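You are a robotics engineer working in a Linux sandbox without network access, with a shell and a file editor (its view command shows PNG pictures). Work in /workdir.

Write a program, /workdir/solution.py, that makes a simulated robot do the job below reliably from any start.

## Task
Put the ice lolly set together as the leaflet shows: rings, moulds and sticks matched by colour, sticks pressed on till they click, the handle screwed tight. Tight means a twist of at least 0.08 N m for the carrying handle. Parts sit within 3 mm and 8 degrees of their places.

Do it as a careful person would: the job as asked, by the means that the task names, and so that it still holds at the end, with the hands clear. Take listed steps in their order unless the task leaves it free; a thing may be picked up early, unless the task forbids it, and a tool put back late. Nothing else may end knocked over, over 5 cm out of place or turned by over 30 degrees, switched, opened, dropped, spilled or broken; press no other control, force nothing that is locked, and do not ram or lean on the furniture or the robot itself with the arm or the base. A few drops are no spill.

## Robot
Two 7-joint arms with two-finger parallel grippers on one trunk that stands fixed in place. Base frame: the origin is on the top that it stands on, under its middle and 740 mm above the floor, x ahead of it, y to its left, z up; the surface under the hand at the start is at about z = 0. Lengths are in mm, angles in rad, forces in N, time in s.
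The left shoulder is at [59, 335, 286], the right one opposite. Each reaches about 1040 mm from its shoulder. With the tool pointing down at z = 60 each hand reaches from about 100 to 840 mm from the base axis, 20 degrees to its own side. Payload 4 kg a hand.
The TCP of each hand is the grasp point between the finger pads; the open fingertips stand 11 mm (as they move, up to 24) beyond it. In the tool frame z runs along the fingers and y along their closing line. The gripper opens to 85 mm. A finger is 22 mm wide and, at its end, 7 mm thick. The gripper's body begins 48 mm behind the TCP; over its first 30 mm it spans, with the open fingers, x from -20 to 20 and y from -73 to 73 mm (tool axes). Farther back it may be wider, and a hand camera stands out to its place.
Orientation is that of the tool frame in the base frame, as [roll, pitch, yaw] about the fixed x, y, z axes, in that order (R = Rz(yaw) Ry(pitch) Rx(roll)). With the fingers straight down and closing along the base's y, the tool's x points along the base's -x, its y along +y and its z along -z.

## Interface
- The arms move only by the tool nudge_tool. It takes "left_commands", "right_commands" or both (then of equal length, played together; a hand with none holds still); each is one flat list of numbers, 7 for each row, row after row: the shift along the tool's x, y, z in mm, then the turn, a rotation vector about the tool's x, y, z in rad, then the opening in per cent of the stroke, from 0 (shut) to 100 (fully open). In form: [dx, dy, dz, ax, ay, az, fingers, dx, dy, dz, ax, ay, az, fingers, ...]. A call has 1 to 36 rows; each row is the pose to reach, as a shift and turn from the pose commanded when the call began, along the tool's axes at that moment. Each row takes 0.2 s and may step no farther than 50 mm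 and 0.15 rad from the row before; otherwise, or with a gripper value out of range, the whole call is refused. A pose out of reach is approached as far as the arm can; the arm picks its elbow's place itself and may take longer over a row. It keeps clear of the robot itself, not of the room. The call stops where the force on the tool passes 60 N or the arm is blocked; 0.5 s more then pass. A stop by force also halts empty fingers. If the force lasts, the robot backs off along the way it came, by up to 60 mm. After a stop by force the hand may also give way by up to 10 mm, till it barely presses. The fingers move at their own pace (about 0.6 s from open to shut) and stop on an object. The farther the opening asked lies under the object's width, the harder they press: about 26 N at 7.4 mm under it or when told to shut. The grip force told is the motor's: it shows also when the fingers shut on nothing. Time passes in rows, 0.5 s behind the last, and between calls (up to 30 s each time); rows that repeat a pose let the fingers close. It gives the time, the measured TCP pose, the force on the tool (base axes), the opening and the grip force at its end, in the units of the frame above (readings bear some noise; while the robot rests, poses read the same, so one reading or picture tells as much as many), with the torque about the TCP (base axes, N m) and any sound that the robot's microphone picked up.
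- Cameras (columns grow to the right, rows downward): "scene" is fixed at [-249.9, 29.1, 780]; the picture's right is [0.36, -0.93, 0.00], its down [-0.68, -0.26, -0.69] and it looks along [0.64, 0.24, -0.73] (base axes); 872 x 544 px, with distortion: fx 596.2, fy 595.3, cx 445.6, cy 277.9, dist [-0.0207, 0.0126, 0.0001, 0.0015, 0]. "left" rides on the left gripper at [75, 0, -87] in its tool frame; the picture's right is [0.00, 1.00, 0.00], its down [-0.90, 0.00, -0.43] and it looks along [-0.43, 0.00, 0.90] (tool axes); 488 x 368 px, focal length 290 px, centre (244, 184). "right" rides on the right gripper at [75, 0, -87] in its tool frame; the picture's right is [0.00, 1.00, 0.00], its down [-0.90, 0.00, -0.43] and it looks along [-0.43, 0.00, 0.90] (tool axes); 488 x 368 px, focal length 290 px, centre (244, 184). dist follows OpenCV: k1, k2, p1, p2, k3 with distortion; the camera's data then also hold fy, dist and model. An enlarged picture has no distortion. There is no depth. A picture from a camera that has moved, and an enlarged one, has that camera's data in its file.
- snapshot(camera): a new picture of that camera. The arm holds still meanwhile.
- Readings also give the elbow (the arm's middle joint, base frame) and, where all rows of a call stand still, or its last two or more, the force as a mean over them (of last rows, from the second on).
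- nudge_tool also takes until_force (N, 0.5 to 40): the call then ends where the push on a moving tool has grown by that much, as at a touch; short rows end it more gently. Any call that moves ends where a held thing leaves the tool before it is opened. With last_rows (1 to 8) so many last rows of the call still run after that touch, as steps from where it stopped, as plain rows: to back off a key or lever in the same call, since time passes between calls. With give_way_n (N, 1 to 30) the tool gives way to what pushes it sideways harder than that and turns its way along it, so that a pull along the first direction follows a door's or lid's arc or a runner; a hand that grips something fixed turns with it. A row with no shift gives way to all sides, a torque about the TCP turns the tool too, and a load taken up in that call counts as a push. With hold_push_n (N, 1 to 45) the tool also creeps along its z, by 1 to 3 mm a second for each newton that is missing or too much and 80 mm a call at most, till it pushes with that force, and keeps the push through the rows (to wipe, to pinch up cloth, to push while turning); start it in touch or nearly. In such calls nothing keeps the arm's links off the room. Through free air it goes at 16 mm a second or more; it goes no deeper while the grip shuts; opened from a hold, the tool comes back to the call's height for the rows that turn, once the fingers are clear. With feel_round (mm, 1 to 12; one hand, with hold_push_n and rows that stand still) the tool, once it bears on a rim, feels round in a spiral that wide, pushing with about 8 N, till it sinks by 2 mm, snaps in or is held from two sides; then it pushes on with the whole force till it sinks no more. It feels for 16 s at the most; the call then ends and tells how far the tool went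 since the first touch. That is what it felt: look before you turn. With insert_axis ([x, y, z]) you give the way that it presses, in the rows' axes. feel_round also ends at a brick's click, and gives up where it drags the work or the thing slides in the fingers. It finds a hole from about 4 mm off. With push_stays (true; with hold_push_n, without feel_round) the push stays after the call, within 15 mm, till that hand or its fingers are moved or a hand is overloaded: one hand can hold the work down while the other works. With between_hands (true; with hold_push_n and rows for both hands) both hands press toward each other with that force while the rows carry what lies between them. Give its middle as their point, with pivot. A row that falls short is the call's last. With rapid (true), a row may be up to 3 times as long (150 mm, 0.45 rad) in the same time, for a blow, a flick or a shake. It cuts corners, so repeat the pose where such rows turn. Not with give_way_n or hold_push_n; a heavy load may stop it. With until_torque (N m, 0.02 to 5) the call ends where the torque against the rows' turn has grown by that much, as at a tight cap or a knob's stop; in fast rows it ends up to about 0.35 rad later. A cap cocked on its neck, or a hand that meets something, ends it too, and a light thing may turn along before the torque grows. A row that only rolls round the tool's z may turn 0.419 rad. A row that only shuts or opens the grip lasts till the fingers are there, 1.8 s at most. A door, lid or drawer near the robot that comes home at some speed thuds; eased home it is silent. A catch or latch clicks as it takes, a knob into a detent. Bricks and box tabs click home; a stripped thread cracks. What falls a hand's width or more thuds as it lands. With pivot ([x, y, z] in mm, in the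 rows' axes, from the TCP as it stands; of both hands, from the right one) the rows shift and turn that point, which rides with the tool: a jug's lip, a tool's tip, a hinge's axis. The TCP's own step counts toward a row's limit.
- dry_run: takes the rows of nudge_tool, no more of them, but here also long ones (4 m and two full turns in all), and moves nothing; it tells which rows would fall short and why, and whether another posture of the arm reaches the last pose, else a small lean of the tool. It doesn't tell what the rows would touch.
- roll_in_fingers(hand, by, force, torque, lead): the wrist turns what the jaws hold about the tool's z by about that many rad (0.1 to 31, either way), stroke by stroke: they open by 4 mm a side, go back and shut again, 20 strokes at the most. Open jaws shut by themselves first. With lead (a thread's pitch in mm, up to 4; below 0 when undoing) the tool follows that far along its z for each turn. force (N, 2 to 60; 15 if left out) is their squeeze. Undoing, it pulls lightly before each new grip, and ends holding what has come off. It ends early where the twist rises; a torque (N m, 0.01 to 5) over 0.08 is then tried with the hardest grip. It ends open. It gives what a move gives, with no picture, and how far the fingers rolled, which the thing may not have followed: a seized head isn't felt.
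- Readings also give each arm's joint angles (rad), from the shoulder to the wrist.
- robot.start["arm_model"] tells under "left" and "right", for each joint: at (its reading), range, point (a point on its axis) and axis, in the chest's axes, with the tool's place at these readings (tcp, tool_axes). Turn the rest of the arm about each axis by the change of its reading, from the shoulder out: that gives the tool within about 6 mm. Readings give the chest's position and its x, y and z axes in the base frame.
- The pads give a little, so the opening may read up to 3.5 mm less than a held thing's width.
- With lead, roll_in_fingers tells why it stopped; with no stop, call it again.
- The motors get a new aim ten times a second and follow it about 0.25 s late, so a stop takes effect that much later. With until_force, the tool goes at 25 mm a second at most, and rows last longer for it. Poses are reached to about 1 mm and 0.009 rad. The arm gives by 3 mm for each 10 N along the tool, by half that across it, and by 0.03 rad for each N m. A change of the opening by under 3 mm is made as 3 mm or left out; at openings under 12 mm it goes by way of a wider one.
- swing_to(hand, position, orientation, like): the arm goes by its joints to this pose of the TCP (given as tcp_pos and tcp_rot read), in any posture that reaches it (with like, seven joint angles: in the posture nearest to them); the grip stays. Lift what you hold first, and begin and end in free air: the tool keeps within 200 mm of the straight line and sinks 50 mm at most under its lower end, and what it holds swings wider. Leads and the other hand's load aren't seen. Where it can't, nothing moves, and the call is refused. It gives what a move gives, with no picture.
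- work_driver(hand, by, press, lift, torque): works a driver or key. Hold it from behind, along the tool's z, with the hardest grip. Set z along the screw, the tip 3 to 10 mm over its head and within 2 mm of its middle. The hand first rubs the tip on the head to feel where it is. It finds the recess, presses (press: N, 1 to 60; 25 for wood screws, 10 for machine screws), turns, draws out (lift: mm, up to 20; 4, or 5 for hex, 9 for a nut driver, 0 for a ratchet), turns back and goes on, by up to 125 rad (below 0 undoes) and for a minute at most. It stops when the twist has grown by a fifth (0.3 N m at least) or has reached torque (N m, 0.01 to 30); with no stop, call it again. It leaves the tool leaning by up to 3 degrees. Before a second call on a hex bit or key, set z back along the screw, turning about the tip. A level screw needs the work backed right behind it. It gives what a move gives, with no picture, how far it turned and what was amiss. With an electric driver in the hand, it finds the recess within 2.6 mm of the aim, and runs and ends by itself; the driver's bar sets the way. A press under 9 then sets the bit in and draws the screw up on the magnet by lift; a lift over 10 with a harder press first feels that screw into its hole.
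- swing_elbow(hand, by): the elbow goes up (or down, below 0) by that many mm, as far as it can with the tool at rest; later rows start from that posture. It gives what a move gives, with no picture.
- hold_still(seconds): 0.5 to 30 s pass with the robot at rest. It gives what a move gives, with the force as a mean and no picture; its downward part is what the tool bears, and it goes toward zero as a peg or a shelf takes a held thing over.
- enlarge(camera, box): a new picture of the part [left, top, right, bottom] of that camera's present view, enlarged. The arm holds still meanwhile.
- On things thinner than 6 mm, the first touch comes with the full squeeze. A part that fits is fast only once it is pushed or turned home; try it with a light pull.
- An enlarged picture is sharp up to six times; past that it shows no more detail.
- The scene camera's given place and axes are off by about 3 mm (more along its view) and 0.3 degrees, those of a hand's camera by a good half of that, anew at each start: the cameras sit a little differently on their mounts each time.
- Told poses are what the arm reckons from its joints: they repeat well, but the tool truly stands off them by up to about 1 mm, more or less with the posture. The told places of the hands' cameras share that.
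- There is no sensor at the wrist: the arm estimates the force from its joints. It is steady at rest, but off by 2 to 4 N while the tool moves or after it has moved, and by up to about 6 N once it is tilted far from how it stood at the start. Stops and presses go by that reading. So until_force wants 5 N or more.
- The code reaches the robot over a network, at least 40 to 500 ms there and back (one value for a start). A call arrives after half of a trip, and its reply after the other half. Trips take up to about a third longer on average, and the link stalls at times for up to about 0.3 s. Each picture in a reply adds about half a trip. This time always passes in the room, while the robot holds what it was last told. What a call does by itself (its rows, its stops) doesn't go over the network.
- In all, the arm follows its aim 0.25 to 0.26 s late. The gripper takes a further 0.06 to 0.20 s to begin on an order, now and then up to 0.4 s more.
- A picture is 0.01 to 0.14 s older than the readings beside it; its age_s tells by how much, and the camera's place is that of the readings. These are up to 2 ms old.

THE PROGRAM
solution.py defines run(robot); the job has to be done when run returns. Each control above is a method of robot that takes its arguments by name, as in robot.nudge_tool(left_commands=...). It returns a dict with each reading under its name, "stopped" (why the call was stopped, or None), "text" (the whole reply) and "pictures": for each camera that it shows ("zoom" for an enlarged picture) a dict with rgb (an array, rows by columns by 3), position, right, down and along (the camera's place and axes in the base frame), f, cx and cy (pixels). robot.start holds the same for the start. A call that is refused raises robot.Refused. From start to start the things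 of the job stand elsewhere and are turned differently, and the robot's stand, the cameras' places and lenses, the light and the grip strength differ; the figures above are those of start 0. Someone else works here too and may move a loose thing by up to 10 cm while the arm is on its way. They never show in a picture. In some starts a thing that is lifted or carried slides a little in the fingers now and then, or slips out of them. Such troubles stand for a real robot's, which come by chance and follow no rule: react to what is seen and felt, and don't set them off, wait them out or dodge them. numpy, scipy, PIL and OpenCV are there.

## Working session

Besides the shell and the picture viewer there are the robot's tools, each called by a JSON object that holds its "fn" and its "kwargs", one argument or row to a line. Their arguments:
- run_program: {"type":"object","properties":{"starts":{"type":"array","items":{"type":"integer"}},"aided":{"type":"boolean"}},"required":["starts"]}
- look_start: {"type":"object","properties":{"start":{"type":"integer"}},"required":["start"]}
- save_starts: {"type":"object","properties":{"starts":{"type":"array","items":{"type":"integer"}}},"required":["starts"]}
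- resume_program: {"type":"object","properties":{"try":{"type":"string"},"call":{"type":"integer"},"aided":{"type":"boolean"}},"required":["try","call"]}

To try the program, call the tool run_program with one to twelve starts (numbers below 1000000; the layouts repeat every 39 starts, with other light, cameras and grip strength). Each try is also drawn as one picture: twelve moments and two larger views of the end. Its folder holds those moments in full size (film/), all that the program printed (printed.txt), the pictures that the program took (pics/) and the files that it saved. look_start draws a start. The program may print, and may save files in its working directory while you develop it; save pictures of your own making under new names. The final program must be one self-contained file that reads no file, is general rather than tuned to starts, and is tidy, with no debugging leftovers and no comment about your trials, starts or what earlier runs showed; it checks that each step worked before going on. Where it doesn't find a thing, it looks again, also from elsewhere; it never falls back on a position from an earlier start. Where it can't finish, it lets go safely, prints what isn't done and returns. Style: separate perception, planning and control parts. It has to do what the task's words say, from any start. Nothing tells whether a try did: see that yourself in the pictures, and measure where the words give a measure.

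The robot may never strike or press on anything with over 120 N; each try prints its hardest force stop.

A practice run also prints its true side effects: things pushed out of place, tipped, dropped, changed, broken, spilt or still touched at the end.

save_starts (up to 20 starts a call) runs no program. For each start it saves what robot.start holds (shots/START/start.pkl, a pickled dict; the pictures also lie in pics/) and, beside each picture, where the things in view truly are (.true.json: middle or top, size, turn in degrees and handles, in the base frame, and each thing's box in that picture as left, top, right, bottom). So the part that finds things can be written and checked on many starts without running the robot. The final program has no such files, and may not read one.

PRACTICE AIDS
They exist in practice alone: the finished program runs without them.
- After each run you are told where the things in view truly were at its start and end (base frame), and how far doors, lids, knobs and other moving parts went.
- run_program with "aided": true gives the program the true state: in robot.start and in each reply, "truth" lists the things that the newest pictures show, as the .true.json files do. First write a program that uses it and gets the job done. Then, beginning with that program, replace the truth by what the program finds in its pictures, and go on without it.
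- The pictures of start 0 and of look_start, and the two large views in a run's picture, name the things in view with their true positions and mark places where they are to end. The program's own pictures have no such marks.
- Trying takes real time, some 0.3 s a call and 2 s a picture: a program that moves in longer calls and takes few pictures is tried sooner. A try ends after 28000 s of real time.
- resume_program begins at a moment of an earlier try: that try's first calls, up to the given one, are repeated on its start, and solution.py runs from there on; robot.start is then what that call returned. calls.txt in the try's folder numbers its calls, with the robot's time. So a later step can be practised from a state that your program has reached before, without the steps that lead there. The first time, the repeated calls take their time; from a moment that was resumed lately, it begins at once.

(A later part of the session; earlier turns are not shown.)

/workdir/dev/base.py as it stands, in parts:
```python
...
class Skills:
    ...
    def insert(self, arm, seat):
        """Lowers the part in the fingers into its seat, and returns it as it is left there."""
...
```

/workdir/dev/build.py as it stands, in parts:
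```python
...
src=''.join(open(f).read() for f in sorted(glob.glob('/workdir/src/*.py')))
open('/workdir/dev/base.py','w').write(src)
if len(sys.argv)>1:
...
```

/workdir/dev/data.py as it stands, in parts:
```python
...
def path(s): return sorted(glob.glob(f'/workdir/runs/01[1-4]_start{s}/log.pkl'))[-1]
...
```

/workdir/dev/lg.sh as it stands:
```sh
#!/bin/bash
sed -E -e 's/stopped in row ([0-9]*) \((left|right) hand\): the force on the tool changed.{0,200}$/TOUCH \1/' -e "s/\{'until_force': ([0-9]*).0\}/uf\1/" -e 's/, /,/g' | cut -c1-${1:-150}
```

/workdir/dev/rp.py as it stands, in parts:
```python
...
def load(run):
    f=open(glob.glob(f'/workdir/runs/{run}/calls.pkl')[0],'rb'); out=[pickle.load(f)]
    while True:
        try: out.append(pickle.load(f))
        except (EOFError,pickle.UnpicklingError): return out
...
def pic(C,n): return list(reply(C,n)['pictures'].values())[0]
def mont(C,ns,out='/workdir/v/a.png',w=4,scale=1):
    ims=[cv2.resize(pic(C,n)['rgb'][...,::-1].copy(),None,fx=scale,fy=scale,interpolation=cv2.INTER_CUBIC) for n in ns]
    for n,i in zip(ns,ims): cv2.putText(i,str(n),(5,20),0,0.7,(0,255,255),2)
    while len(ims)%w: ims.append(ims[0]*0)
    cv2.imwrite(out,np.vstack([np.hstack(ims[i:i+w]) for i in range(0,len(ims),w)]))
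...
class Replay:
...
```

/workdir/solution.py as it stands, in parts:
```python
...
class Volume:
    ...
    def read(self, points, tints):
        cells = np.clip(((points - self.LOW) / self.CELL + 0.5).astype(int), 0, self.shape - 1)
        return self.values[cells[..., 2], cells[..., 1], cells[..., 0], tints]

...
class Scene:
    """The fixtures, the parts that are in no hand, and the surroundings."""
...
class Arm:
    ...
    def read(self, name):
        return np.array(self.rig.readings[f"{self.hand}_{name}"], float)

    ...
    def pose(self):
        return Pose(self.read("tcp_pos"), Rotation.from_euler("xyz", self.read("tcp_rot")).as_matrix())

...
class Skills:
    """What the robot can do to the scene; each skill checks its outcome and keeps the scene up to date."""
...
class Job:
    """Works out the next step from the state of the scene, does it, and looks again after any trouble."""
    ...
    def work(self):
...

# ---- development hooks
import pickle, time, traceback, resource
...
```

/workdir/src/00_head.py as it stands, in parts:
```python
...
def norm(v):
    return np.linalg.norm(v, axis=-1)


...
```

```bash
cd /workdir; for s in 2 11; do echo "== $s"; grep -E '^(PLAN|SURVEY|Trouble|END|Not|The set)|REFUSED' runs/017_start$s/log.txt | dev/lg.sh 150; done
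```

```text
== 2
SURVEY 76s (27s) True 13 seated 0 [] 318MB
PLAN 76s (1s) blue mould [545. 350.  39.] tilt0 left slant0 w36 open56 -> ('mould',5) cost 0.1+0.1
PLAN 148s (0s) green mould [436. 593.  39.] tilt0 left slant0 w36 open56 -> ('mould',4) cost 0.1+0.4
PLAN 183s (0s) red mould [489. 472.  47.] tilt1 left slant0 w36 open56 -> ('mould',3) cost 0.1+1.7
PLAN 218s (0s) red mould [451. 531.  47.] tilt1 left slant0 w36 open56 -> ('mould',0) cost 0.1+0.1
PLAN 263s (0s) green mould [652. 478.  39.] tilt0 left slant0 w36 open56 -> ('mould',1) cost 0.1+0.3
PLAN 301s (0s) blue mould [550. 511.  47.] tilt0 left slant0 w36 open56 -> ('mould',2) cost 0.1+1.7
PLAN 338s (0s) blue stick [251. 223.  59.] tilt0 left slant0 w15 open35 -> ('stick',5) cost 2.3+0.0
PLAN 372s (2s) red stick [152. 223.  59.] tilt0 right slant-15 w15 open35 -> ('stick',3) cost 0.2+0.5
PLAN 422s (5s) green stick [223.  70.  32.] tilt112 left slant-120 w15 open27 -> [280. 620.  18.] cost 1.8+0.7
PLAN 477s (1s) green stick [284. 623.  18.] tilt72 left slant-15 w15 open35 -> ('stick',4) cost 1.1+0.1
   #249 REFUSED swing_to it found no way there; nothing moved
PLAN 532s (0s) blue stick [201. 174.  59.] tilt0 left slant0 w15 open35 -> ('stick',2) cost 2.7+1.1
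PLAN 568s (31s) red stick [398. 128.  23.] tilt112 left slant105 w8 open28 -> [280. 620.  23.] cost 0.2+0.1
PLAN 639s (4s) red stick [281. 614.  23.] tilt111 left slant75 w15 open35 -> ('stick',0) cost 3.3+1.6
PLAN 687s (14s) green stick [259. 322.  23.] tilt111 left slant150 w8 open28 -> [280. 620.  23.] cost 1.6+0.5
PLAN 741s (1s) green stick [280. 620.  23.] tilt110 left slant75 w15 open35 -> ('stick',1) cost 3.6+1.5
   #361 REFUSED swing_to it found no way there; nothing moved
PLAN 793s (3s) handle [159.  99.  17.] tilt91 left slant105 w31 open51 -> [280. 620.  13.] cost 1.3+0.3
Trouble: the handle has slid in the fingers
PLAN 856s (0s) handle [281. 620.  14.] tilt87 left slant-30 w31 open51 -> ('handle',0) cost 1.2+0.4
   #417 REFUSED swing_to it found no way there; nothing moved
PLAN 1068s (0s) None
The set is put together.
END 1076s cpu 117s
== 11
SURVEY 74s (27s) True 13 seated 0 [] 316MB
PLAN 74s (0s) blue mould [545. 446.  47.] tilt1 left slant0 w36 open56 -> ('mould',5) cost 0.1+0.2
PLAN 144s (0s) green mould [496. 496.  47.] tilt1 left slant0 w36 open56 -> ('mould',4) cost 0.1+0.4
PLAN 177s (0s) red mould [494. 396.  47.] tilt1 left slant0 w36 open56 -> ('mould',3) cost 0.1+1.8
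PLAN 214s (0s) red mould [385. 472.  39.] tilt0 left slant0 w36 open56 -> ('mould',0) cost 0.1+0.4
Trouble: the red mould has slid in the fingers
PLAN 254s (0s) green mould [596. 397.  47.] tilt2 left slant0 w36 open56 -> ('mould',1) cost 0.1+1.9
PLAN 290s (1s) blue mould [545. 346.  47.] tilt1 left slant-30 w36 open56 -> ('mould',2) cost 0.3+0.4
PLAN 329s (0s) red stick [300. 103.  59.] tilt0 right slant0 w15 open35 -> ('stick',3) cost 0.1+0.1
PLAN 365s (0s) green stick [251.  54.  59.] tilt0 right slant0 w15 open35 -> ('stick',4) cost 0.1+0.0
PLAN 400s (0s) blue stick [201. 103.  59.] tilt1 left slant0 w15 open35 -> ('stick',5) cost 1.0+0.1
PLAN 448s (0s) blue stick [251. 152.  59.] tilt0 right slant0 w15 open35 -> ('stick',2) cost 0.1+0.8
Trouble: the blue stick has slid in the fingers
PLAN 500s (1s) green stick [171. 187.  55.] tilt14 right slant15 w15 open35 -> ('stick',1) cost 0.1+0.4
PLAN 538s (1s) red stick [109. 132.  32.] tilt112 right slant-105 w15 open35 -> [360. -80.  18.] cost 1.7+0.5
PLAN 575s (0s) red stick [359. -80.  18.] tilt73 left slant-75 w15 open35 -> ('stick',0) cost 0.3+1.7
Trouble: the red stick has slid in the fingers
PLAN 629s (1s) handle [132.  -9.  19.] tilt84 right slant60 w31 open51 -> ('handle',0) cost 0.4+1.2
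Trouble: the handle has slid in the fingers
   #347 REFUSED swing_to it found no way there; nothing moved
Trouble: the handle has slid in the fingers
   #355 REFUSED swing_to it found no way there; nothing moved
Trouble: the handle has slid in the fingers
Trouble: the handle isn't where it was put
SURVEY 769s (22s) True 13 seated 12 ['blue mould 0.00','green mould 0.00','red mould 0.00','red mould 0.00','green mould 0.00','blue mould 0.00','red 
PLAN 769s (0s) None
SURVEY 868s (19s) True 13 seated 12 ['blue mould 0.00','green mould 0.00','red mould 0.00','red mould 0.00','green mould 0.00','blue mould 0.00','red 
PLAN 868s (0s) None
SURVEY 962s (20s) True 13 seated 12 ['blue mould 0.00','green mould 0.00','red mould 0.00','red mould 0.00','green mould 0.00','blue mould 0.00','red 
PLAN 962s (1s) handle [  -8. -281.   64.] tilt123 right slant-60 w31 open51 -> ('handle',0) cost 3.1+1.1
Trouble: no clear way for the arm
PLAN 984s (1s) handle [  -8. -281.   64.] tilt123 right slant-60 w31 open51 -> ('handle',0) cost 5.1+1.1
Trouble: no clear way for the arm
PLAN 991s (1s) handle [  -8. -281.   64.] tilt123 right slant-60 w31 open51 -> ('handle',0) cost 6.1+1.1
Trouble: no clear way for the arm
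PLAN 997s (1s) handle [  -8. -281.   64.] tilt123 right slant-60 w31 open51 -> ('handle',0) cost 8.1+1.1
Trouble: no clear way for the arm
PLAN 1004s (2s) handle [  -8. -281.   64.] tilt123 right slant75 w31 open51 -> [360. -80.  13.] cost 2.1+0.4
Trouble: no clear way for the arm
PLAN 1011s (11s) handle [  -8. -281.   64.] tilt123 right slant-60 w31 open51 -> ('handle',0) cost 9.1+1.1
Trouble: no clear way for the arm
PLAN 1028s (12s) handle [  -8. -281.   64.] tilt123 left slant120 w31 open51 -> [360. 620.  13.] cost 4.0+0.6
Trouble: no clear way for the arm
PLAN 1053s (8s) handle [  -8. -281.   64.] tilt123 right slant60 w14 open26 -> [ 160. -160.   13.] cost 4.3+0.3
END 1053s cpu 196s
```

```bash
cd /workdir && grep -A200 'PLAN 856s' runs/017_start2/log.txt | sed -E 's/stopped in row/ROW/' | dev/lg.sh 260 | grep -v swing | cut -c1-250 | tail -62 | awk 'NR<22 || NR>44'
```

```text
   #452 952s nudge l [350.9,383.7,161.8] F [-0.6,-0.8,-0.1] Mz 0.02 w 31.6
   #453 957s nudge l [351.7,382.0,160.5] F [-4.8,-3.2,16.3] Mz -0.04 w 31.6 {'hold_push_n': 15.0,'until_torque': 0.2}
   #454 959s nudge l [351.5,381.8,160.5] F [-1.8,-0.5,-0.9] Mz -0.05 w 50.9
   #455 962s nudge l [351.5,383.1,154.9] F [-1.3,-0.8,-1.4] Mz -0.1 w 50.9
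   #456 963s nudge l [350.1,384.6,161.5] F [-0.5,-0.2,-1.8] Mz -0.07 w 50.9
   #457 964s nudge l [350.8,384.5,161.3] F [2.1,0.3,-1.3] Mz -0.12 w 31.6
   #458 970s nudge l [351.6,381.3,160.3] F [-1.2,-7.4,13.0] Mz 0.06 w 31.6 {'hold_push_n': 15.0,'until_torque': 0.2}
   #459 972s nudge l [351.2,381.1,160.3] F [-0.8,-0.3,-2.7] Mz 0.12 w 50.9
   #460 975s nudge l [350.2,384.0,153.9] F [-2.1,0.1,-1.0] Mz -0.2 w 50.9
   #461 976s nudge l [351.1,384.5,160.8] F [-1.9,0.2,-1.7] Mz -0.21 w 50.9
   #462 978s nudge l [350.6,384.6,160.7] F [-2.3,0.4,-1.7] Mz -0.19 w 31.6
   #463 979s nudge l [350.6,384.5,160.6] F [-2.5,-0.8,-1.0] Mz -0.07 w 31.6 {'hold_push_n': 15.0,'until_torque': 0.2} ROW 2 (left hand): the torque grew by the amount asked; the commanded pose is now the measured one
   #464 980s nudge l [351.0,384.7,160.7] F [-1.7,-0.3,-1.3] Mz -0.03 w 51.1
   #465 981s nudge l [351.0,384.8,160.7] F [-1.6,-1.2,0.2] Mz -0.11 w 51.1
   #466 982s nudge l [350.2,384.2,160.7] F [-1.3,-0.8,-0.2] Mz -0.13 w 51.1
   #467 983s nudge l [350.2,384.3,160.7] F [-0.9,-0.7,0.3] Mz -0.12 w 31.6
   #468 988s nudge l [351.4,381.2,159.7] F [-4.2,-8.5,14.6] Mz -0.14 w 31.6 {'hold_push_n': 15.0,'until_torque': 0.2}
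   #469 990s nudge l [351.4,381.1,159.6] F [-1.3,-0.1,-0.9] Mz -0.13 w 50.9
   #470 993s nudge l [351.3,384.4,153.8] F [-0.8,0.5,-2.0] Mz -0.15 w 50.9
   #471 994s nudge l [349.4,383.7,160.3] F [-0.7,0.2,-1.8] Mz -0.18 w 50.9
   #472 995s nudge l [350.2,384.2,160.3] F [1.0,1.1,-1.3] Mz -0.16 w 31.6
   #496 1051s nudge l [349.8,383.6,158.4] F [-0.8,-0.9,-0.6] Mz -0.04 w 50.9
   #497 1053s nudge l [349.3,383.8,158.0] F [-3.0,-0.9,-0.1] Mz -0.11 w 31.6
   #498 1054s nudge l [349.6,384.4,157.2] F [-1.3,0.0,-0.5] Mz -0.06 w 31.6 {'hold_push_n': 15.0,'until_torque': 0.2} ROW 2 (left hand): the torque grew by the amount asked; the commanded pose is now the measured one
   #499 1055s nudge l [349.6,384.4,157.1] F [-0.6,0.0,-0.5] Mz -0.05 w 51.1
   #500 1056s nudge l [349.4,384.4,157.7] F [-0.6,0.0,-0.9] Mz -0.09 w 51.1
   #501 1057s nudge l [349.3,384.4,157.6] F [-0.6,-0.3,-1.0] Mz -0.05 w 51.1
   #502 1059s nudge l [349.5,384.2,157.7] F [-0.8,0.0,-0.8] Mz 0.04 w 31.6
   #503 1060s nudge l [349.1,384.4,156.8] F [-2.6,-1.6,0.6] Mz -0.11 w 31.6 {'hold_push_n': 15.0,'until_torque': 0.2} ROW 2 (left hand): the torque grew by the amount asked; the commanded pose is now the measured one
   #504 1061s nudge l [349.2,384.2,157.9] F [-1.6,-0.6,0.5] Mz -0.13 w 50.9
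   #505 1062s nudge l [349.9,384.8,157.4] F [-1.1,-1.0,0.0] Mz -0.06 w 50.9
   #506 1063s nudge l [349.1,384.2,157.6] F [-1.0,-0.8,-0.1] Mz -0.17 w 50.9
   #507 1064s nudge l [349.0,383.4,157.7] F [-1.6,-3.0,0.6] Mz -0.12 w 31.6
   #508 1065s nudge l [348.5,383.5,156.9] F [-2.5,-0.3,-1.0] Mz 0.04 w 31.2 {'hold_push_n': 15.0,'until_torque': 0.2} ROW 2 (left hand): the torque grew by the amount asked; the commanded pose is now the measured one
   #509 1066s nudge l [348.7,383.3,156.9] F [-1.5,-0.2,-1.1] Mz -0.03 w 50.9
   #510 1068s nudge l [349.2,384.7,267.3] F [-1.5,-0.1,-1.1] Mz -0.18 w 50.9
PLAN 1068s (0s) None
The set is put together.
END 1076s cpu 117s
```

```bash
cd /workdir && grep -A200 'PLAN 629s' runs/017_start11/log.txt | grep -B200 -m1 "isn't where it was put" | dev/lg.sh 150 | grep -v 'swing '
```

```text
PLAN 629s (1s) handle [132.  -9.  19.] tilt84 right slant60 w31 open51 -> ('handle',0) cost 0.4+1.2
   #329 636s nudge r [203.7,-165.2,437.8] F [0.1,-0.6,1.3] Mz 0.01 w 51.2
  part handle (0.0s) sup 0.94 moved [-1.6  5.  -0.2] err [-0.   1.1  0.5]
   #334 644s nudge r [198.5,29.1,81.4] F [0.6,0.0,2.0] Mz -0.13 w 51.2 uf12
  part handle (0.1s) sup 0.96 moved [ 0.  -0.  -0.2] err [-0.   1.   0.2]
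   #337 646s nudge r [182.3,21.8,40.6] F [0.3,0.3,0.4] Mz -0.05 w 51.2 uf12
   #338 648s nudge r [182.4,21.7,40.6] F [0.3,0.4,0.5] Mz -0.07 w 32.0
   #339 650s nudge r [194.0,11.2,93.1] F [0.0,-1.2,1.5] Mz -0.09 w 32.0 uf
   #340 652s nudge r [205.6,0.3,146.2] F [1.8,-1.3,-0.1] Mz -0.1 w 32.0
  held (0.0s) sup 0.88 foot [-102.     0.5   75.1] moved [ 0.4  0.6 -1. ] axis [ 0.867 -0.012 -0.498] err [1.8 1.2 1.5]
 onward (0s) handle [132.  -9.  19.] tilt84 right slant60 w31 open51 -> ('handle',0) cost 0.0+1.1
  held (0.4s) sup 0.66 foot [-59.4   0.6 124.1] moved [42.6  0.  49. ] axis [ 0.512 -0.008 -0.859] err [ 0.3 30.7  6.2]
   #346 661s nudge r [323.7,273.9,266.4] F [-0.2,0.2,0.1] Mz -0.07 w 32.0
Trouble: the handle has slid in the fingers
 onward (0s) handle [132.  -9.  19.] tilt84 right slant31 w31 open51 -> ('handle',0) cost 0.0+0.4
   #347 REFUSED swing_to it found no way there; nothing moved
  held (0.4s) sup 0.74 foot [-107.     0.9   81.4] moved [-47.6   0.3 -42.7] axis [ 0.866 -0.012 -0.5  ] err [-1.4 -0.7 -6. ]
   #353 670s nudge r [316.2,276.6,277.6] F [-0.6,0.0,1.7] Mz 0.08 w 32.0
Trouble: the handle has slid in the fingers
 onward (0s) handle [132.  -9.  19.] tilt84 right slant60 w31 open51 -> ('handle',0) cost 0.0+1.0
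   #355 REFUSED swing_to it found no way there; nothing moved
  held (0.6s) sup 0.52 foot [-82.5   0.  107.7] moved [24.5 -0.9 26.4] axis [ 0.695 -0.003 -0.719] err [-0.9 18.9  0. ]
   #359 678s nudge r [323.0,271.1,273.9] F [-1.8,-0.3,-1.6] Mz -0.38 w 32.0
Trouble: the handle has slid in the fingers
 onward (0s) handle [132.  -9.  19.] tilt84 right slant44 w31 open51 -> ('handle',0) cost 0.0+0.5
  held (0.4s) sup 0.53 foot [-82.9  -0.2 108.2] moved [-0.4 -0.3  0.5] axis [ 0.695 -0.002 -0.719] err [-0.9 17.7 -5.7]
  stand True [321.8 288.4   0.5] 51.6 sup 0.8 err [-0.2  0.4  0.5]
   #363 687s nudge r [322.1,273.2,198.9] F [-2.0,0.3,1.2] Mz -0.24 w 32.0 uf12
   #364 688s nudge r [322.6,272.8,197.0] F [-1.3,1.4,0.7] Mz -0.13 w 32.0
   #365 693s nudge r [322.4,272.9,163.3] F [-0.7,-1.2,1.0] Mz -0.12 w 32.0 {'until_force': 7}
   #366 694s nudge r [322.4,273.0,164.5] F [-1.0,-0.8,1.0] Mz -0.17 w 50.8
   #367 696s nudge r [322.8,196.0,244.0] F [-1.0,0.8,1.0] Mz -0.23 w 50.8
  stand True [321.5 288.6  -0.2] 51.6 sup 0.9 err [-0.5  0.6 -0.2]
  shows ('handle',0) False 0.16
  part handle (0.4s) NOT SEEN [11.9 36.5 78.5]
Trouble: the handle isn't where it was put
```

```bash
cd /workdir && python3 - <<'E'
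import sys; sys.path.insert(0,'dev')
import rp,numpy as np
C=rp.load('017_start2')
from scipy.spatial.transform import Rotation as R
prev=None; tot=0
for n in range(425,len(C)):
    name,kw,r=C[n]
    if isinstance(r,str) or 'left_tcp_rot' not in r: continue
    rot=R.from_euler('xyz',r['left_tcp_rot'])
    if 'hold_push_n' in kw:
        d=(prev.inv()*rot).as_rotvec()[2]; tot+=d
        T={t['name']:(t['centre'],t['yaw']) for t in r.get('truth') or [] if t['name'] in('carrying handle','lolly stand')}
        print(n,round(d,2),round(tot,2),'z',r['left_tcp_pos'][2],'M',pm,r['left_moment'],'F',r['left_contact_force'],'stop' if r['stopped'] else '',*T.values())
    prev=rot; pm=r['left_moment'][2]
E
cat runs/017_start2/printed.txt | head; sed -n '425,440p' runs/017_start2/calls.txt | cut -c1-140; ls runs | head -20
```

```text
443 3.0 3.0 z 161.3 M -0.15 [0.06, 0.09, -0.04] F [-3.3, -5.8, 16.4]  ([352.0, 383.0, 22.0], 40.0) ([352.0, 383.0, 101.0], 136.0)
448 1.34 4.35 z 161.1 M -0.17 [0.05, 0.02, -0.06] F [-1.1, -1.6, -1.1] stop ([351.0, 383.0, 22.0], 39.0) ([351.0, 383.0, 100.0], 58.0)
453 3.0 7.34 z 160.5 M 0.02 [0.06, -0.1, -0.04] F [-4.8, -3.2, 16.3]  ([351.0, 383.0, 22.0], 39.0) ([351.0, 383.0, 100.0], -113.0)
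458 2.99 10.34 z 160.3 M -0.12 [-0.11, -0.03, 0.06] F [-1.2, -7.4, 13.0]  ([351.0, 383.0, 22.0], 39.0) ([351.0, 383.0, 99.0], 75.0)
463 0.14 10.48 z 160.6 M -0.19 [-0.05, -0.29, -0.07] F [-2.5, -0.8, -1.0] stop ([351.0, 383.0, 22.0], 39.0) ([351.0, 383.0, 99.0], 67.0)
468 3.0 13.48 z 159.7 M -0.12 [-0.22, -0.2, -0.14] F [-4.2, -8.5, 14.6]  ([351.0, 383.0, 22.0], 39.0) ([351.0, 383.0, 98.0], -106.0)
473 2.19 15.67 z 159.5 M -0.16 [0.06, -0.2, -0.14] F [-2.7, -1.1, -0.2] stop ([350.0, 382.0, 22.0], 38.0) ([350.0, 382.0, 98.0], 129.0)
478 3.0 18.67 z 159.5 M 0.0 [-0.18, 0.04, -0.1] F [-2.9, -9.6, 14.6]  ([350.0, 382.0, 22.0], 39.0) ([350.0, 383.0, 97.0], -43.0)
483 3.01 21.68 z 157.8 M -0.06 [-0.03, -0.09, -0.15] F [-2.6, -7.9, 15.2]  ([350.0, 383.0, 22.0], 38.0) ([350.0, 383.0, 97.0], 144.0)
488 3.01 24.68 z 157.1 M -0.02 [-0.18, 0.06, 0.0] F [-4.3, -5.7, 15.7]  ([350.0, 383.0, 22.0], 38.0) ([350.0, 383.0, 96.0], -28.0)
493 0.75 25.43 z 157.5 M -0.03 [-0.05, -0.3, -0.33] F [-1.5, -1.5, -0.1] stop ([349.0, 382.0, 22.0], 39.0) ([349.0, 382.0, 96.0], -67.0)
498 0.04 25.47 z 157.2 M -0.11 [-0.09, -0.04, -0.06] F [-1.3, 0.0, -0.5] stop ([350.0, 383.0, 22.0], 41.0) ([350.0, 383.0, 96.0], -65.0)
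503 0.04 25.51 z 156.8 M 0.04 [0.03, -0.11, -0.11] F [-2.6, -1.6, 0.6] stop ([349.0, 383.0, 22.0], 45.0) ([349.0, 383.0, 96.0], -60.0)
508 0.09 25.6 z 156.9 M -0.12 [-0.18, -0.13, 0.04] F [-2.5, -0.3, -1.0] stop ([348.0, 383.0, 22.0], 47.0) ([349.0, 383.0, 96.0], -59.0)
425 906.7 s nudge_tool
426 909.0 s nudge_tool
427 909.1 s snapshot
428 910.5 s nudge_tool
429 912.9 s swing_to
430 913.1 s snapshot
431 913.7 s dry_run
432 917.0 s nudge_tool
433 917.1 s snapshot
434 918.2 s dry_run
435 920.6 s nudge_tool
436 921.9 s nudge_tool
437 923.0 s nudge_tool
438 924.9 s nudge_tool
439 926.9 s nudge_tool
440 936.0 s nudge_tool
002_start1
004_start5
005_start5
006_start7
007_start5
008_start37
009_start37
010_start8
011_start0
011_start1
011_start10
011_start11
011_start2
011_start3
011_start4
011_start5
011_start6
011_start7
011_start8
011_start9
```

```bash
cd /workdir && python3 - <<'E'
import sys; sys.path.insert(0,'dev')
import rp
C=rp.load('017_start11')
ns=[n for n in range(340,369) if C[n][0]=='snapshot']; print(ns)
rp.mont(C,ns,w=3,scale=0.9)
E
```

```text
[341, 345, 352, 358, 362, 368]
```

View /workdir/v/a.png

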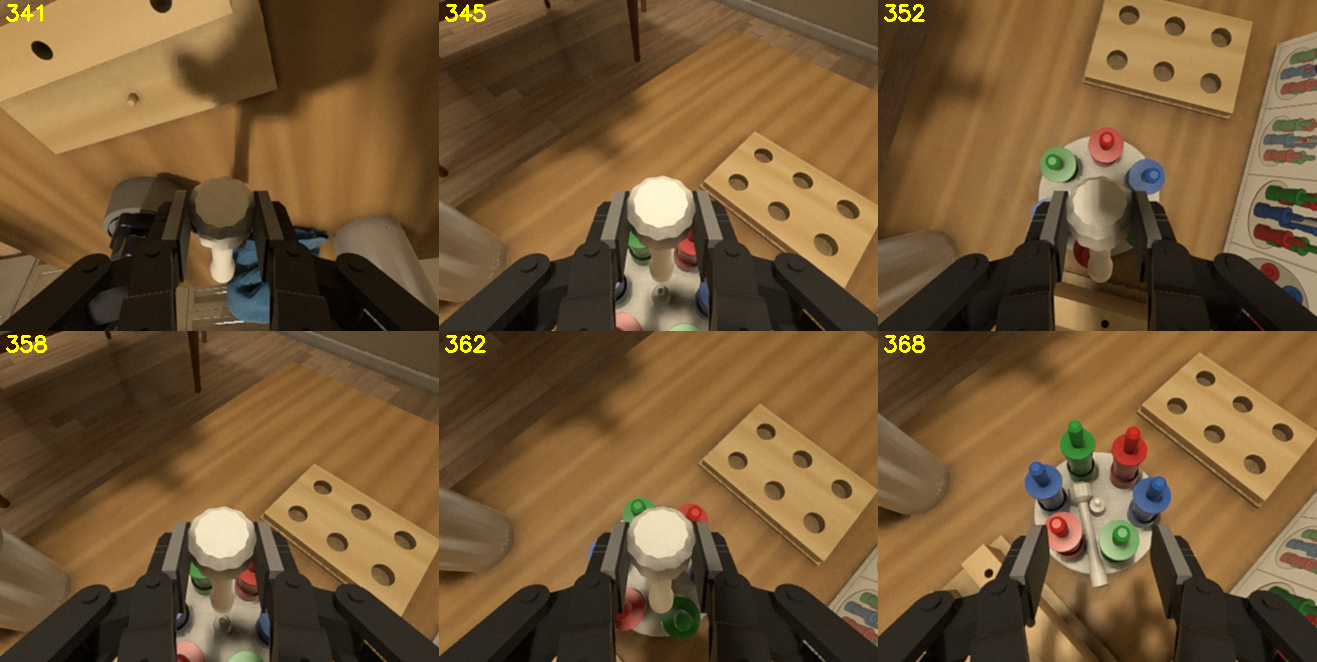

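```bash
cd /workdir && cat > dev/slides.py <<'E'
import sys; sys.path.insert(0,'dev')
import rp,numpy as np
from scipy.spatial.transform import Rotation as R
for run in sys.argv[1:]:
    C=rp.load(run); prev={}; dur=0
    for n in range(1,len(C)):
        name,kw,r=C[n]
        if isinstance(r,str) or 'left_tcp_rot' not in r or name=='snapshot': continue
        for h in('left','right'):
            p=np.array(r[h+'_tcp_pos']); rot=R.from_euler('xyz',r[h+'_tcp_rot']).as_matrix()
            if r[h+'_grasp_force']<10 or r[h+'_grip_width']<4: prev.pop(h,None); continue
            T=[t for t in r.get('truth') or [] if t['name'] in('lolly mould','lolly stick','carrying handle')]
            if not T: continue
            t=min(T,key=lambda t:np.linalg.norm(t['centre']-p))
            if np.linalg.norm(t['centre']-p)>80: continue
            loc=(t['centre']-p)@rot
            if h in prev:
                dur+=r['t']-prev[h][1]
                if np.linalg.norm(loc-prev[h][0])>3: print(run[4:],n,name[:5],t['name'][-6:],'tilt',t.get('tilt'),'loc',loc.round(),'d',(loc-prev[h][0]).round(),'world',(rot@(loc-prev[h][0])).round(),'dt',round(r['t']-prev[h][1],1),'stop' if r['stopped'] else '',[k for k in kw if 'until' in k])
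            prev[h]=(loc,r['t'])
    print(run,'held for',round(dur))
E
python3 dev/slides.py 017_start11 017_start5 017_start12 017_start2 | cut -c1-150
```

```text
start11 314 swing  stick tilt 71 loc [35. -0. 17.] d [-3. -0. -0.] world [-2.  3.  0.] dt 3.0  []
017_start11 held for 327
start5 379 swing  mould tilt 20 loc [-17.  -0.  30.] d [-2.  0. -4.] world [-1. -4.  1.] dt 1.6  []
017_start5 held for 965
start12 536 nudge handle tilt 136 loc [-13.   0.  20.] d [1. 1. 3.] world [-2. -0. -3.] dt 3.2  ['until_force']
017_start12 held for 538
017_start2 held for 461
```

```bash
cd /workdir && for s in 5 12; do echo "== $s"; grep -E '^(PLAN|SURVEY|Trouble|END|Not|The set)|REFUSED' runs/017_start$s/log.txt | dev/lg.sh 125; done
```

```text
== 5
SURVEY 69s (29s) True 13 seated 0 ['handle 0.57'] 317MB
PLAN 69s (2s) blue mould [476. 446.  47.] tilt1 left slant0 w36 open56 -> ('mould',5) cost 0.1+1.0
PLAN 143s (0s) green mould [528. 396.  47.] tilt3 left slant0 w36 open56 -> ('mould',4) cost 0.1+1.6
PLAN 184s (2s) red mould [426. 395.  47.] tilt1 left slant30 w36 open56 -> ('mould',3) cost 0.3+0.5
Trouble: the red mould doesn't go into its place
Trouble: the red mould doesn't go into its place
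Trouble: the red mould has slid in the fingers
Trouble: the red mould has slid in the fingers
Trouble: the red mould doesn't go into its place
Trouble: the red mould doesn't go into its place
Trouble: the red mould has slid in the fingers
   #369 REFUSED swing_to it found no way there; nothing moved
   #371 REFUSED swing_to it found no way there; nothing moved
Trouble: the red mould has slid in the fingers
PLAN 657s (0s) red mould [312. 433.  39.] tilt1 left slant0 w36 open56 -> ('mould',0) cost 1.3+1.9
PLAN 703s (1s) blue mould [476. 345.  47.] tilt1 right slant30 w36 open56 -> ('mould',2) cost 0.4+0.4
   #429 REFUSED swing_to it found no way there; nothing moved
Trouble: the blue mould doesn't go into its place
Trouble: the blue mould doesn't go into its place
Trouble: the blue mould has slid in the fingers
   #564 REFUSED swing_to it found no way there; nothing moved
Trouble: the blue mould has slid in the fingers
Trouble: the stand has moved
Trouble: the blue mould doesn't go into its place
END 1165s cpu 59s
== 12
SURVEY 82s (29s) True 13 seated 0 [] 317MB
PLAN 82s (1s) blue mould [614. 416.  47.] tilt1 left slant0 w36 open56 -> ('mould',2) cost 0.1+0.1
PLAN 162s (0s) green mould [566. 567.  47.] tilt1 left slant0 w36 open56 -> ('mould',1) cost 0.1+0.0
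PLAN 201s (0s) red mould [521. 429.  39.] tilt1 left slant0 w36 open56 -> ('mould',0) cost 0.0+0.1
PLAN 267s (0s) red mould [515. 515.  47.] tilt0 left slant0 w36 open56 -> ('mould',3) cost 0.1+0.0
PLAN 306s (0s) green mould [665. 467.  47.] tilt1 left slant0 w36 open56 -> ('mould',4) cost 0.1+0.1
PLAN 348s (0s) blue mould [615. 517.  47.] tilt1 left slant0 w36 open56 -> ('mould',5) cost 0.1+0.3
PLAN 390s (0s) blue stick [345. 232.  57.] tilt8 left slant0 w15 open35 -> ('stick',2) cost 0.1+0.0
PLAN 429s (5s) red stick [422. 172.  23.] tilt111 left slant105 w15 open35 -> [360. 620.  18.] cost 1.1+0.5
PLAN 480s (2s) red stick [370. 609.  18.] tilt76 left slant45 w15 open35 -> ('stick',0) cost 0.4+0.7
Trouble: the red stick lies differently
PLAN 495s (2s) red stick [379. 609.  19.] tilt78 left slant45 w15 open35 -> ('stick',0) cost 0.3+0.8
Trouble: the red stick isn't where it was
SURVEY 576s (20s) True 13 seated 7 ['blue mould 0.00','green mould 0.00','red mould 0.00','red mould 0.00','green mould 0.00'
PLAN 576s (5s) red stick [369. 610.  23.] tilt111 left slant-75 w15 open35 -> ('stick',0) cost 4.5+1.5
Trouble: the stand isn't where it was
SURVEY 724s (18s) True 12 seated 7 ['blue mould 0.00','green mould 0.00','red mould 0.00','red mould 0.00','green mould 0.00'
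PLAN 771s (2s) green stick [329.  58.  23.] tilt111 right slant-120 w15 open35 -> [400. -60.  18.] cost 0.8+0.8
Trouble: the green stick slipped out of the fingers
SURVEY 881s (19s) True 13 seated 8 ['blue mould 0.00','green mould 0.00','red mould 0.00','red mould 0.00','green mould 0.00'
PLAN 881s (2s) green stick [494. -46.  23.] tilt111 right slant75 w15 open35 -> ('stick',1) cost 4.2+1.7
PLAN 966s (0s) blue stick [269. 172.  59.] tilt0 left slant0 w15 open35 -> ('stick',5) cost 1.2+0.2
Trouble: the arm can't take the way planned
PLAN 995s (0s) blue stick [269. 172.  59.] tilt0 left slant0 w15 open35 -> ('stick',5) cost 1.1+0.1
PLAN 1035s (7s) green stick [199. 305.  23.] tilt112 right slant-120 w15 open35 -> [240. 500.  18.] cost 1.2+1.1
PLAN 1099s (1s) green stick [246. 494.  18.] tilt73 left slant30 w15 open35 -> ('stick',4) cost 0.6+0.5
PLAN 1161s (18s) red stick [173. 194.  31.] tilt111 right slant105 w8 open28 -> [360. -80.  23.] cost 0.2+0.1
PLAN 1227s (1s) red stick [360. -80.  24.] tilt112 left slant-75 w15 open35 -> ('stick',3) cost 3.5+2.5
Trouble: the red stick has slid in the fingers
PLAN 1301s (1s) handle [167.  89.  17.] tilt91 left slant90 w14 open34 -> [360. 620.  13.] cost 0.6+0.2
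Trouble: the handle slipped out of the fingers
SURVEY 1409s (22s) True 13 seated 12 ['blue mould 0.00','green mould 0.00','red mould 0.00','red mould 0.00','green mould 0.0
PLAN 1409s (3s) handle [156. 157.  18.] tilt91 left slant-90 w31 open51 -> [360. 620.  13.] cost 1.4+0.2
Trouble: the handle slipped out of the fingers
SURVEY 1561s (22s) True 13 seated 12 ['blue mould 0.00','green mould 0.00','red mould 0.00','red mould 0.00','green mould 0.0
PLAN 1561s (1s) handle [375. 609.  14.] tilt86 left slant-45 w31 open51 -> ('handle',0) cost 0.8+0.6
END 1600s cpu 212s
```

```bash
cd /workdir && python3 dev/slides.py 016_start11 | cut -c1-150; grep -A400 'PLAN 184s' runs/017_start5/log.txt | grep -E '^  (part|held|stand)|Trouble|onward' | head -30 | dev/lg.sh 150; echo; grep -B4 "has slid" runs/017_start11/log.txt | grep held | dev/lg.sh 150| head -4
```

```text
start11 68 nudge  mould tilt 4 loc [ 2.  0. 45.] d [ 1. -0. 11.] world [  0.  -1. -11.] dt 2.9  ['until_force']
start11 167 swing  mould tilt 16 loc [ 9.  1. 46.] d [7. 1. 1.] world [ 6.  3. -3.] dt 3.9  []
start11 427 swing  mould tilt 28 loc [ 0. -0. 30.] d [-1.  0. -4.] world [0. 2. 3.] dt 2.5  []
start11 1171 nudge  stick tilt 3 loc [-30.   0.  25.] d [-4. -1. -7.] world [-1.  8.  0.] dt 2.2 stop ['until_force']
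start11 1172 swing  stick tilt 14 loc [-21.   2.  31.] d [9. 1. 6.] world [10. -4.  0.] dt 3.4  []
start11 1210 nudge  stick tilt 33 loc [-25.   0.  24.] d [-3.  0. -5.] world [ 2. -5.  3.] dt 3.1  ['until_force']
start11 1212 nudge  stick tilt 38 loc [-27.  -0.  21.] d [-2. -1. -3.] world [ 0. -3.  2.] dt 1.5  ['until_force']
start11 1214 nudge  stick tilt 47 loc [-30.  -0.  16.] d [-1. -1. -5.] world [ 0. -3.  4.] dt 3.0 stop ['until_force']
016_start11 held for 1765
  part red mould (0.0s) sup 0.55 moved [-1.6 -0.9 -0. ] err [ 0.8 -0.9 -0. ]
  part red mould (0.0s) sup 0.63 moved [ 0.2  0.2 -0. ] err [ 0.9 -0.7 -0. ]
  held (0.4s) sup 0.73 foot [-54.2   0.1  46.9] moved [-19.9  -0.6 -20. ] axis [ 0.784 -0.009 -0.62 ] err [ 0.3 12.5  5. ]
 onward (0s) red mould [426. 395.  47.] tilt1 left slant52 w36 open56 -> ('mould',3) cost 0.0+4.3
  held (0.4s) sup 0.77 foot [-54.   -0.1  46.8] moved [ 0.1 -0.2 -0.1] axis [ 0.769 -0.015 -0.639] err [14.4 -5.  -0.5]
  stand True [268.8 285.7   0.6] 51.1 sup 0.93 err [ 2.8 -2.3  0.6]
  held (0.5s) sup 0.77 foot [-53.7  -0.1  47.1] moved [0.3 0.  0.3] axis [ 0.763 -0.016 -0.646] err [13.5 -4.2 -0.2]
  stand True [268.7 285.9   0.5] 51.1 sup 0.92 err [ 2.7 -2.1  0.5]
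  held (0.5s) sup 0.77 foot [-54.1  -0.1  47.6] moved [-0.3 -0.   0.5] axis [ 0.766 -0.016 -0.643] err [14.3 -4.8  0.1]
  stand True [269.4 286.    0.5] 50.6 sup 0.92 err [ 3.4 -2.   0.5]
Trouble: the red mould doesn't go into its place
 onward (0s) red mould [426. 395.  47.] tilt1 left slant50 w36 open56 -> ('mould',3) cost 0.0+3.9
  held (0.5s) sup 0.79 foot [-53.1   0.   47.5] moved [ 1.   0.2 -0.1] axis [ 0.773 -0.01  -0.635] err [ 3.7 12.1  0.2]
  stand True [267.9 287.7   0.5] 51.0 sup 0.79 err [ 1.9 -0.3  0.5]
  held (0.4s) sup 0.79 foot [-52.9  -0.1  47.9] moved [ 0.2 -0.1  0.4] axis [ 0.768 -0.01  -0.64 ] err [ 4.2 12.1  0.4]
  stand True [268.2 288.    0.5] 51.5 sup 0.82 err [ 2.2 -0.   0.5]
  held (0.5s) sup 0.79 foot [-53.2  -0.1  48.1] moved [-0.3 -0.   0.2] axis [ 0.766 -0.01  -0.643] err [ 3.7 12.4  0.3]
  stand True [268.  287.8   0.5] 51.0 sup 0.83 err [ 2.  -0.2  0.5]
Trouble: the red mould doesn't go into its place
 onward (0s) red mould [426. 395.  47.] tilt1 left slant50 w36 open56 -> ('mould',3) cost 0.0+6.1
  held (0.4s) sup 0.79 foot [-53.6  -0.1  47.6] moved [-0.4 -0.  -0.5] axis [ 0.758 -0.008 -0.652] err [13.5 -5.1  0.3]
  stand True [269.3 286.    0.4] 50.7 sup 0.93 err [ 3.3 -2.   0.4]
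  held (0.3s) sup 0.81 foot [-55.1  -0.2  42.1] moved [-1.5 -0.1 -5.5] axis [ 0.802 -0.016 -0.598] err [16.6 -5.9  2.1]
Trouble: the red mould has slid in the fingers
 onward (0s) red mould [426. 395.  47.] tilt1 left slant53 w36 open56 -> ('mould',3) cost 0.0+7.2
  held (0.4s) sup 0.81 foot [-31.9  -0.1  67.6] moved [23.2  0.1 25.5] axis [ 0.454 -0.014 -0.891] err [-0.1 -0.4  0.7]
Trouble: the red mould has slid in the fingers
 onward (0s) red mould [426. 395.  47.] tilt1 left slant27 w36 open56 -> ('mould',3) cost 0.0+1.0
  held (0.4s) sup 0.74 foot [-32.7  -0.8  68. ] moved [-0.8 -0.7  0.5] axis [ 0.448 -0.028 -0.894] err [ 1.1 -2.2  0. ]
  stand True [268.6 286.3   0.3] 51.6 sup 0.94 err [ 2.6 -1.7  0.3]

  held (0.5s) sup 0.77 foot [-0.2  0.3 78.4] moved [-0.2 -0.   2.6] axis [-0.072 -0.001 -0.997] err [ 1.7 -2.2 -3.1]
  held (0.5s) sup 0.74 foot [-0.9  0.2 91.1] moved [1.6 0.5 6.7] axis [-0.04  -0.002 -0.999] err [ 0.2 -2.3 -6.6]
  held (0.0s) sup 0.88 foot [77.2 -0.2 33.1] moved [-5.1  0.2  2.3] axis [-0.95   0.008 -0.312] err [ 0.3 -1.8  1.6]
  held (0.4s) sup 0.66 foot [-59.4   0.6 124.1] moved [42.6  0.  49. ] axis [ 0.512 -0.008 -0.859] err [ 0.3 30.7  6.2]
```

```bash
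cd /workdir && grep -B14 -E "slipped out" runs/017_start12/log.txt | grep -vE '^  (part|shows)' | dev/lg.sh 190 | grep -B7 'slipped out'; grep -B5 -E "stand isn't|can't take" runs/017_start12/log.txt | dev/lg.sh 170
```

```text
   #325 794s nudge r [358.0,41.7,28.9] F [-0.2,0.1,1.5] Mz 0.09 w 35.7 uf12
   #326 796s nudge r [358.1,42.0,29.5] F [0.7,1.1,1.5] Mz 0.16 w 16.5
   #327 799s nudge r [358.2,42.3,84.1] F [-0.3,1.5,-0.5] Mz -0.1 w 16.5 uf
   #328 800s nudge r [357.5,42.3,139.5] F [-1.7,0.6,1.7] Mz 0.19 w 16.8
  held (0.4s) NOT SEEN
 onward (0s) green stick [329.  58.  23.] tilt111 right slant120 w15 open35 -> [400. -60.  18.] cost 0.0+0.8
   #330 802s swing r [357.5,42.2,139.0] F [-1.8,0.6,1.6] Mz 0.19 w 0.0 stopped (right hand): the held thing left the tool; the commanded pose is now the measured one
Trouble: the green stick slipped out of the fingers
--
   #527 1312s swing l [292.6,93.2,223.5] F [2.1,0.4,-0.2] Mz -0.15 w 35.1
   #528 1315s swing l [191.2,62.6,138.5] F [0.3,-1.3,0.5] Mz -0.02 w 35.1
   #531 1319s nudge l [176.4,70.2,75.8] F [1.6,-0.3,-0.1] Mz 0.07 w 35.1 uf12
   #534 1323s nudge l [166.0,74.5,32.7] F [1.2,-1.6,-1.5] Mz -0.08 w 35.1 uf12
   #535 1325s nudge l [166.1,74.5,32.8] F [1.3,-1.7,-1.5] Mz -0.09 w 15.9
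   #536 1328s nudge l [166.6,74.5,87.7] F [0.9,-1.3,-2.6] Mz -0.09 w 15.9 uf
   #537 1329s nudge l [166.6,74.5,142.5] F [0.3,0.8,-1.0] Mz 0.14 w 0.0 stopped in row 3 (left hand): the held thing left the tool; the commanded pose is now the measured one
Trouble: the handle slipped out of the fingers
--
   #584 1468s nudge l [132.7,109.0,143.8] F [-0.7,-0.5,-1.8] Mz -0.2 w 31.5
  held (0.5s) sup 0.79 foot [119.   -1.4  17.3] moved [-0.1 -0.2  1.8] axis [-1.     0.007  0.002] err [-1.  -0.1  0.1]
 onward (0s) handle [156. 157.  18.] tilt91 left slant90 w31 open51 -> [360. 620.  13.] cost 0.0+0.4
   #586 1473s swing l [278.5,147.7,197.3] F [-0.4,-0.2,-3.0] Mz -0.13 w 31.5
   #587 1476s swing l [380.9,282.0,261.3] F [0.4,-1.5,-1.4] Mz -0.08 w 31.5
   #588 1480s swing l [408.2,469.9,204.0] F [1.6,-2.1,-0.6] Mz -0.06 w 31.5
   #589 1483s swing l [343.3,630.3,153.3] F [0.5,-0.1,-0.8] Mz -0.1 w 0.0 heard: thud stopped (left hand): the held thing left the tool; the commanded pose is now the measured one
Trouble: the handle slipped out of the fingers
   #271 639s swing l [339.5,434.0,147.0] F [0.4,2.6,-1.8] Mz -0.26 w 16.5
   #272 644s swing l [374.2,333.0,235.3] F [-0.6,0.9,-1.3] Mz -0.38 w 16.5
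  held (0.0s) sup 0.9 foot [79.1 -0.3 46.8] moved [-2.3 -0.5  2.3] axis [-0.958 -0.001 -0.287] err [-0.1 -2.3  2.1]
  stand False [422.5 354.5  -0.2] -134.7 sup 0.88 err [-0.5 -0.5 -0.2]
   #274 645s nudge l [374.2,333.0,235.2] F [-0.7,0.8,-1.2] Mz -0.37 w 16.5
Trouble: the stand isn't where it was
--
   #397 988s swing l [268.1,172.0,205.3] F [0.1,-0.9,0.3] Mz -0.12 w 35.1
   #398 989s swing l [268.5,172.4,205.6] F [0.2,-0.9,0.3] Mz -0.12 w 35.1
   #399 991s swing l [268.5,172.4,205.6] F [0.3,-0.9,0.3] Mz -0.12 w 35.1
   #400 993s swing l [268.5,172.4,205.6] F [0.3,-0.9,0.3] Mz -0.12 w 35.1
   #401 995s swing l [268.5,172.4,205.6] F [0.3,-0.8,0.4] Mz -0.12 w 35.1
Trouble: the arm can't take the way planned
```

```bash
cd /workdir && python3 - <<'E'
import sys; sys.path.insert(0,'dev')
import rp,numpy as np
C=rp.load('017_start12')
S=[n for n in range(1,len(C)) if C[n][0]=='snapshot']
print([n for n in S if 195<n<335 or 525<n<590])
print({k:v for k,v in rp.pic(C,273).items() if k!='rgb'})
for n in range(396,402): print(n,np.round(C[n][1]['like'],2),C[n][2]['left_joint angles'])
for n in range(196,232):
    r=C[n][2]
    if not isinstance(r,str) and r.get('truth'):
        print(n,C[n][0][:5],r.get('t'),r.get('left_tcp_pos'),r.get('left_grip_width'),[(t['centre'],t.get('tilt')) for t in r['truth'] if t['name']=='lolly stick' and t['centre'][1]>550])
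E
```

```text
[196, 199, 205, 208, 213, 216, 219, 223, 227, 229, 231, 233, 235, 237, 239, 241, 244, 246, 248, 250, 252, 254, 256, 261, 264, 270, 273, 276, 278, 280, 282, 284, 286, 288, 291, 294, 297, 299, 301, 303, 305, 309, 315, 320, 323, 329, 333, 529, 532, 540, 542, 544, 546, 548, 551, 553, 555, 558, 560, 562, 564, 566, 568, 570, 576, 579, 585]
{'position': array([346.6, 433.4, 186.5]), 'right': array([0.9654, 0.2609, 0.0017]), 'down': array([-0.047 ,  0.1679,  0.9847]), 'along': array([ 0.2565, -0.9507,  0.1743]), 'f': 290.0, 'cx': 244.0, 'cy': 184.0, 'age_s': 0.029}
396 [-0.08 -0.11  0.02  1.92  0.    1.31 -0.72] [-0.103, -0.108, -0.009, 1.922, 0.003, 1.311, -0.724]
397 [ 0.64  0.03  0.    2.2  -0.    0.91 -1.42] [0.382, 0.033, -0.267, 2.194, 0.009, 0.909, -1.438]
398 [ 0.64  0.03  0.    2.2  -0.    0.91 -1.42] [0.38, 0.033, -0.265, 2.194, 0.009, 0.911, -1.436]
399 [ 0.64  0.03  0.    2.2  -0.    0.91 -1.42] [0.38, 0.033, -0.265, 2.194, 0.009, 0.911, -1.436]
400 [ 0.51  0.03 -0.13  2.2   0.    0.91 -1.43] [0.38, 0.033, -0.265, 2.194, 0.009, 0.911, -1.436]
401 [ 0.64  0.03  0.    2.2  -0.    0.91 -1.42] [0.38, 0.033, -0.265, 2.194, 0.009, 0.911, -1.436]
196 snaps None None None []
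197 dry_r None None None []
198 nudge 443.8 [444.9, 207.1, 74.9] 35.7 []
199 snaps None None None []
200 dry_r None None None []
201 nudge 447.6 [442.5, 202.9, 29.0] 35.7 []
202 nudge 449.1 [442.5, 202.9, 29.0] 16.5 []
203 nudge 452.3 [442.8, 203.2, 84.0] 16.5 []
204 nudge 453.8 [442.8, 202.8, 139.7] 16.5 []
205 snaps None None None []
206 swing 458.9 [471.3, 410.2, 265.1] 16.5 []
207 swing 463.8 [389.2, 621.5, 155.0] 16.5 [([358.0, 620.0, 133.0], 86)]
208 snaps None None None [([358.0, 620.0, 134.0], 86)]
209 nudge 468.7 [389.8, 621.8, 70.9] 16.5 [([359.0, 621.0, 49.0], 85)]
210 nudge 475.6 [389.7, 621.9, 42.2] 16.5 [([359.0, 621.0, 20.0], 85)]
211 nudge 477.1 [389.6, 621.9, 42.1] 35.1 [([365.0, 612.0, 22.0], 103)]
212 nudge 479.6 [353.3, 635.7, 144.8] 35.1 [([369.0, 610.0, 23.0], 111)]
213 snaps None None None [([369.0, 610.0, 23.0], 111)]
214 nudge 483.7 [353.5, 635.4, 144.4] 35.1 [([369.0, 610.0, 23.0], 111)]
215 swing 488.3 [466.0, 606.6, 126.5] 35.1 [([369.0, 610.0, 23.0], 111)]
216 snaps None None None [([369.0, 610.0, 23.0], 111)]
217 dry_r None None None [([369.0, 610.0, 23.0], 111)]
218 nudge 492.6 [440.4, 604.3, 70.9] 35.1 [([369.0, 610.0, 23.0], 111)]
219 snaps None None None [([369.0, 610.0, 23.0], 111)]
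220 nudge 495.3 [471.9, 600.7, 122.7] 35.1 [([369.0, 610.0, 23.0], 111)]
221 nudge 497.9 [472.1, 600.9, 122.8] 35.1 [([369.0, 610.0, 23.0], 111)]
222 swing 499.3 [478.4, 598.9, 123.6] 35.1 [([369.0, 610.0, 23.0], 111)]
223 snaps None None None [([369.0, 610.0, 23.0], 111)]
224 nudge 501.0 [478.2, 599.0, 123.6] 35.1 [([369.0, 610.0, 23.0], 111)]
225 swing 505.1 [405.4, 569.5, 287.0] 35.1 [([369.0, 610.0, 23.0], 111)]
226 swing 509.3 [303.3, 497.3, 380.2] 35.1 [([369.0, 610.0, 23.0], 111)]
227 snaps None None None [([369.0, 610.0, 23.0], 111)]
228 swing 513.7 [396.0, 595.6, 380.0] 35.1 [([369.0, 610.0, 23.0], 111)]
229 snaps None None None [([369.0, 610.0, 23.0], 111)]
230 swing 517.1 [584.4, 542.2, 379.7] 35.1 [([369.0, 610.0, 23.0], 111)]
231 snaps None None None [([369.0, 610.0, 23.0], 111)]
```

```bash
cd /workdir && mkdir -p sets && cat > dev/dump.py <<'E'
# replays a run with its own program and dumps the inputs of the close-up fits
import sys,os,pickle,tempfile,numpy as np
sys.path.insert(0,'/workdir/dev'); import rp
run=sys.argv[1]; C=rp.load(run)
src=open(f'/workdir/runs/{run}/solution.py').read().split('# ---- development hooks')[0]
import types; M=types.ModuleType('M'); sys.modules['M']=M; exec(compile(src,'s','exec'),M.__dict__)
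import cv2; cv2.setNumThreads(1)
R=rp.Replay(C); out=[]
def th(t): return (t.kind,t.colour,t.pose.pos,t.pose.rot)
def scene(): 
    s=J.scene; return dict(fixtures=[th(f) for f in s.fixtures.values()],parts=[th(p) for p in s.parts])
look=M.Skills.look
def look2(s,arm):
    v=look(s,arm); v.rec=dict(run=run,n=R.n,hand=arm.hand,tool=(arm.pose.pos,arm.pose.rot),width=arm.width,wood=v.eye.wood,mount=(v.eye.mount.pos,v.eye.mount.rot),pic=C[R.n][2]['pictures'][arm.hand],truth=C[R.n][2].get('truth'),held=arm.held and th(arm.held)); return v
M.Skills.look=look2
ch=M.check_held
def ch2(h,v,tool,ar):
    e=dict(what='held',thing=th(h),views=[v.rec],scene=scene(),caller=sys._getframe(2).f_code.co_name); r=ch(h,v,tool,ar); e['result']=r and th(r); out.append(e); return r
M.check_held=ch2
cp=M.Scene.check_part
def cp2(s,p,vs):
    e=dict(what='part',thing=th(p),views=[v.rec for v in vs],scene=scene(),caller=sys._getframe(1).f_code.co_name); r=cp(s,p,vs); e['result']=r and th(r); out.append(e); return r
M.Scene.check_part=cp2
cs=M.Scene.check_stand
def cs2(s,vs):
    e=dict(what='stand',thing=th(s.stand),views=[v.rec for v in vs],scene=scene(),caller=sys._getframe(1).f_code.co_name); r=cs(s,vs); e['result']=r and th(s.stand); out.append(e); return r
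M.Scene.check_stand=cs2
M.print=lambda *a,**k:None
J=M.Job(R)
try: J.work()
except (rp.Done,AssertionError) as e: print(run,'ended',R.n,len(C),repr(e))
pickle.dump(out,open(f'/workdir/sets/{run}.pkl','wb')); print(run,len(out))
E
export OMP_NUM_THREADS=1 OPENBLAS_NUM_THREADS=1; (python3 dev/dump.py 017_start11; python3 dev/dump.py 017_start2) & (python3 dev/dump.py 017_start12; python3 dev/dump.py 017_start5); wait
```

```text
017_start11 ended 477 477 Done()
017_start11 102
017_start12 ended 624 624 Done()
017_start12 124
017_start5 ended 706 706 Done()
017_start5 89
Still running in the background as job /tmp/bash_jobs.1000/d22827bcac9b (pid 4603).
```

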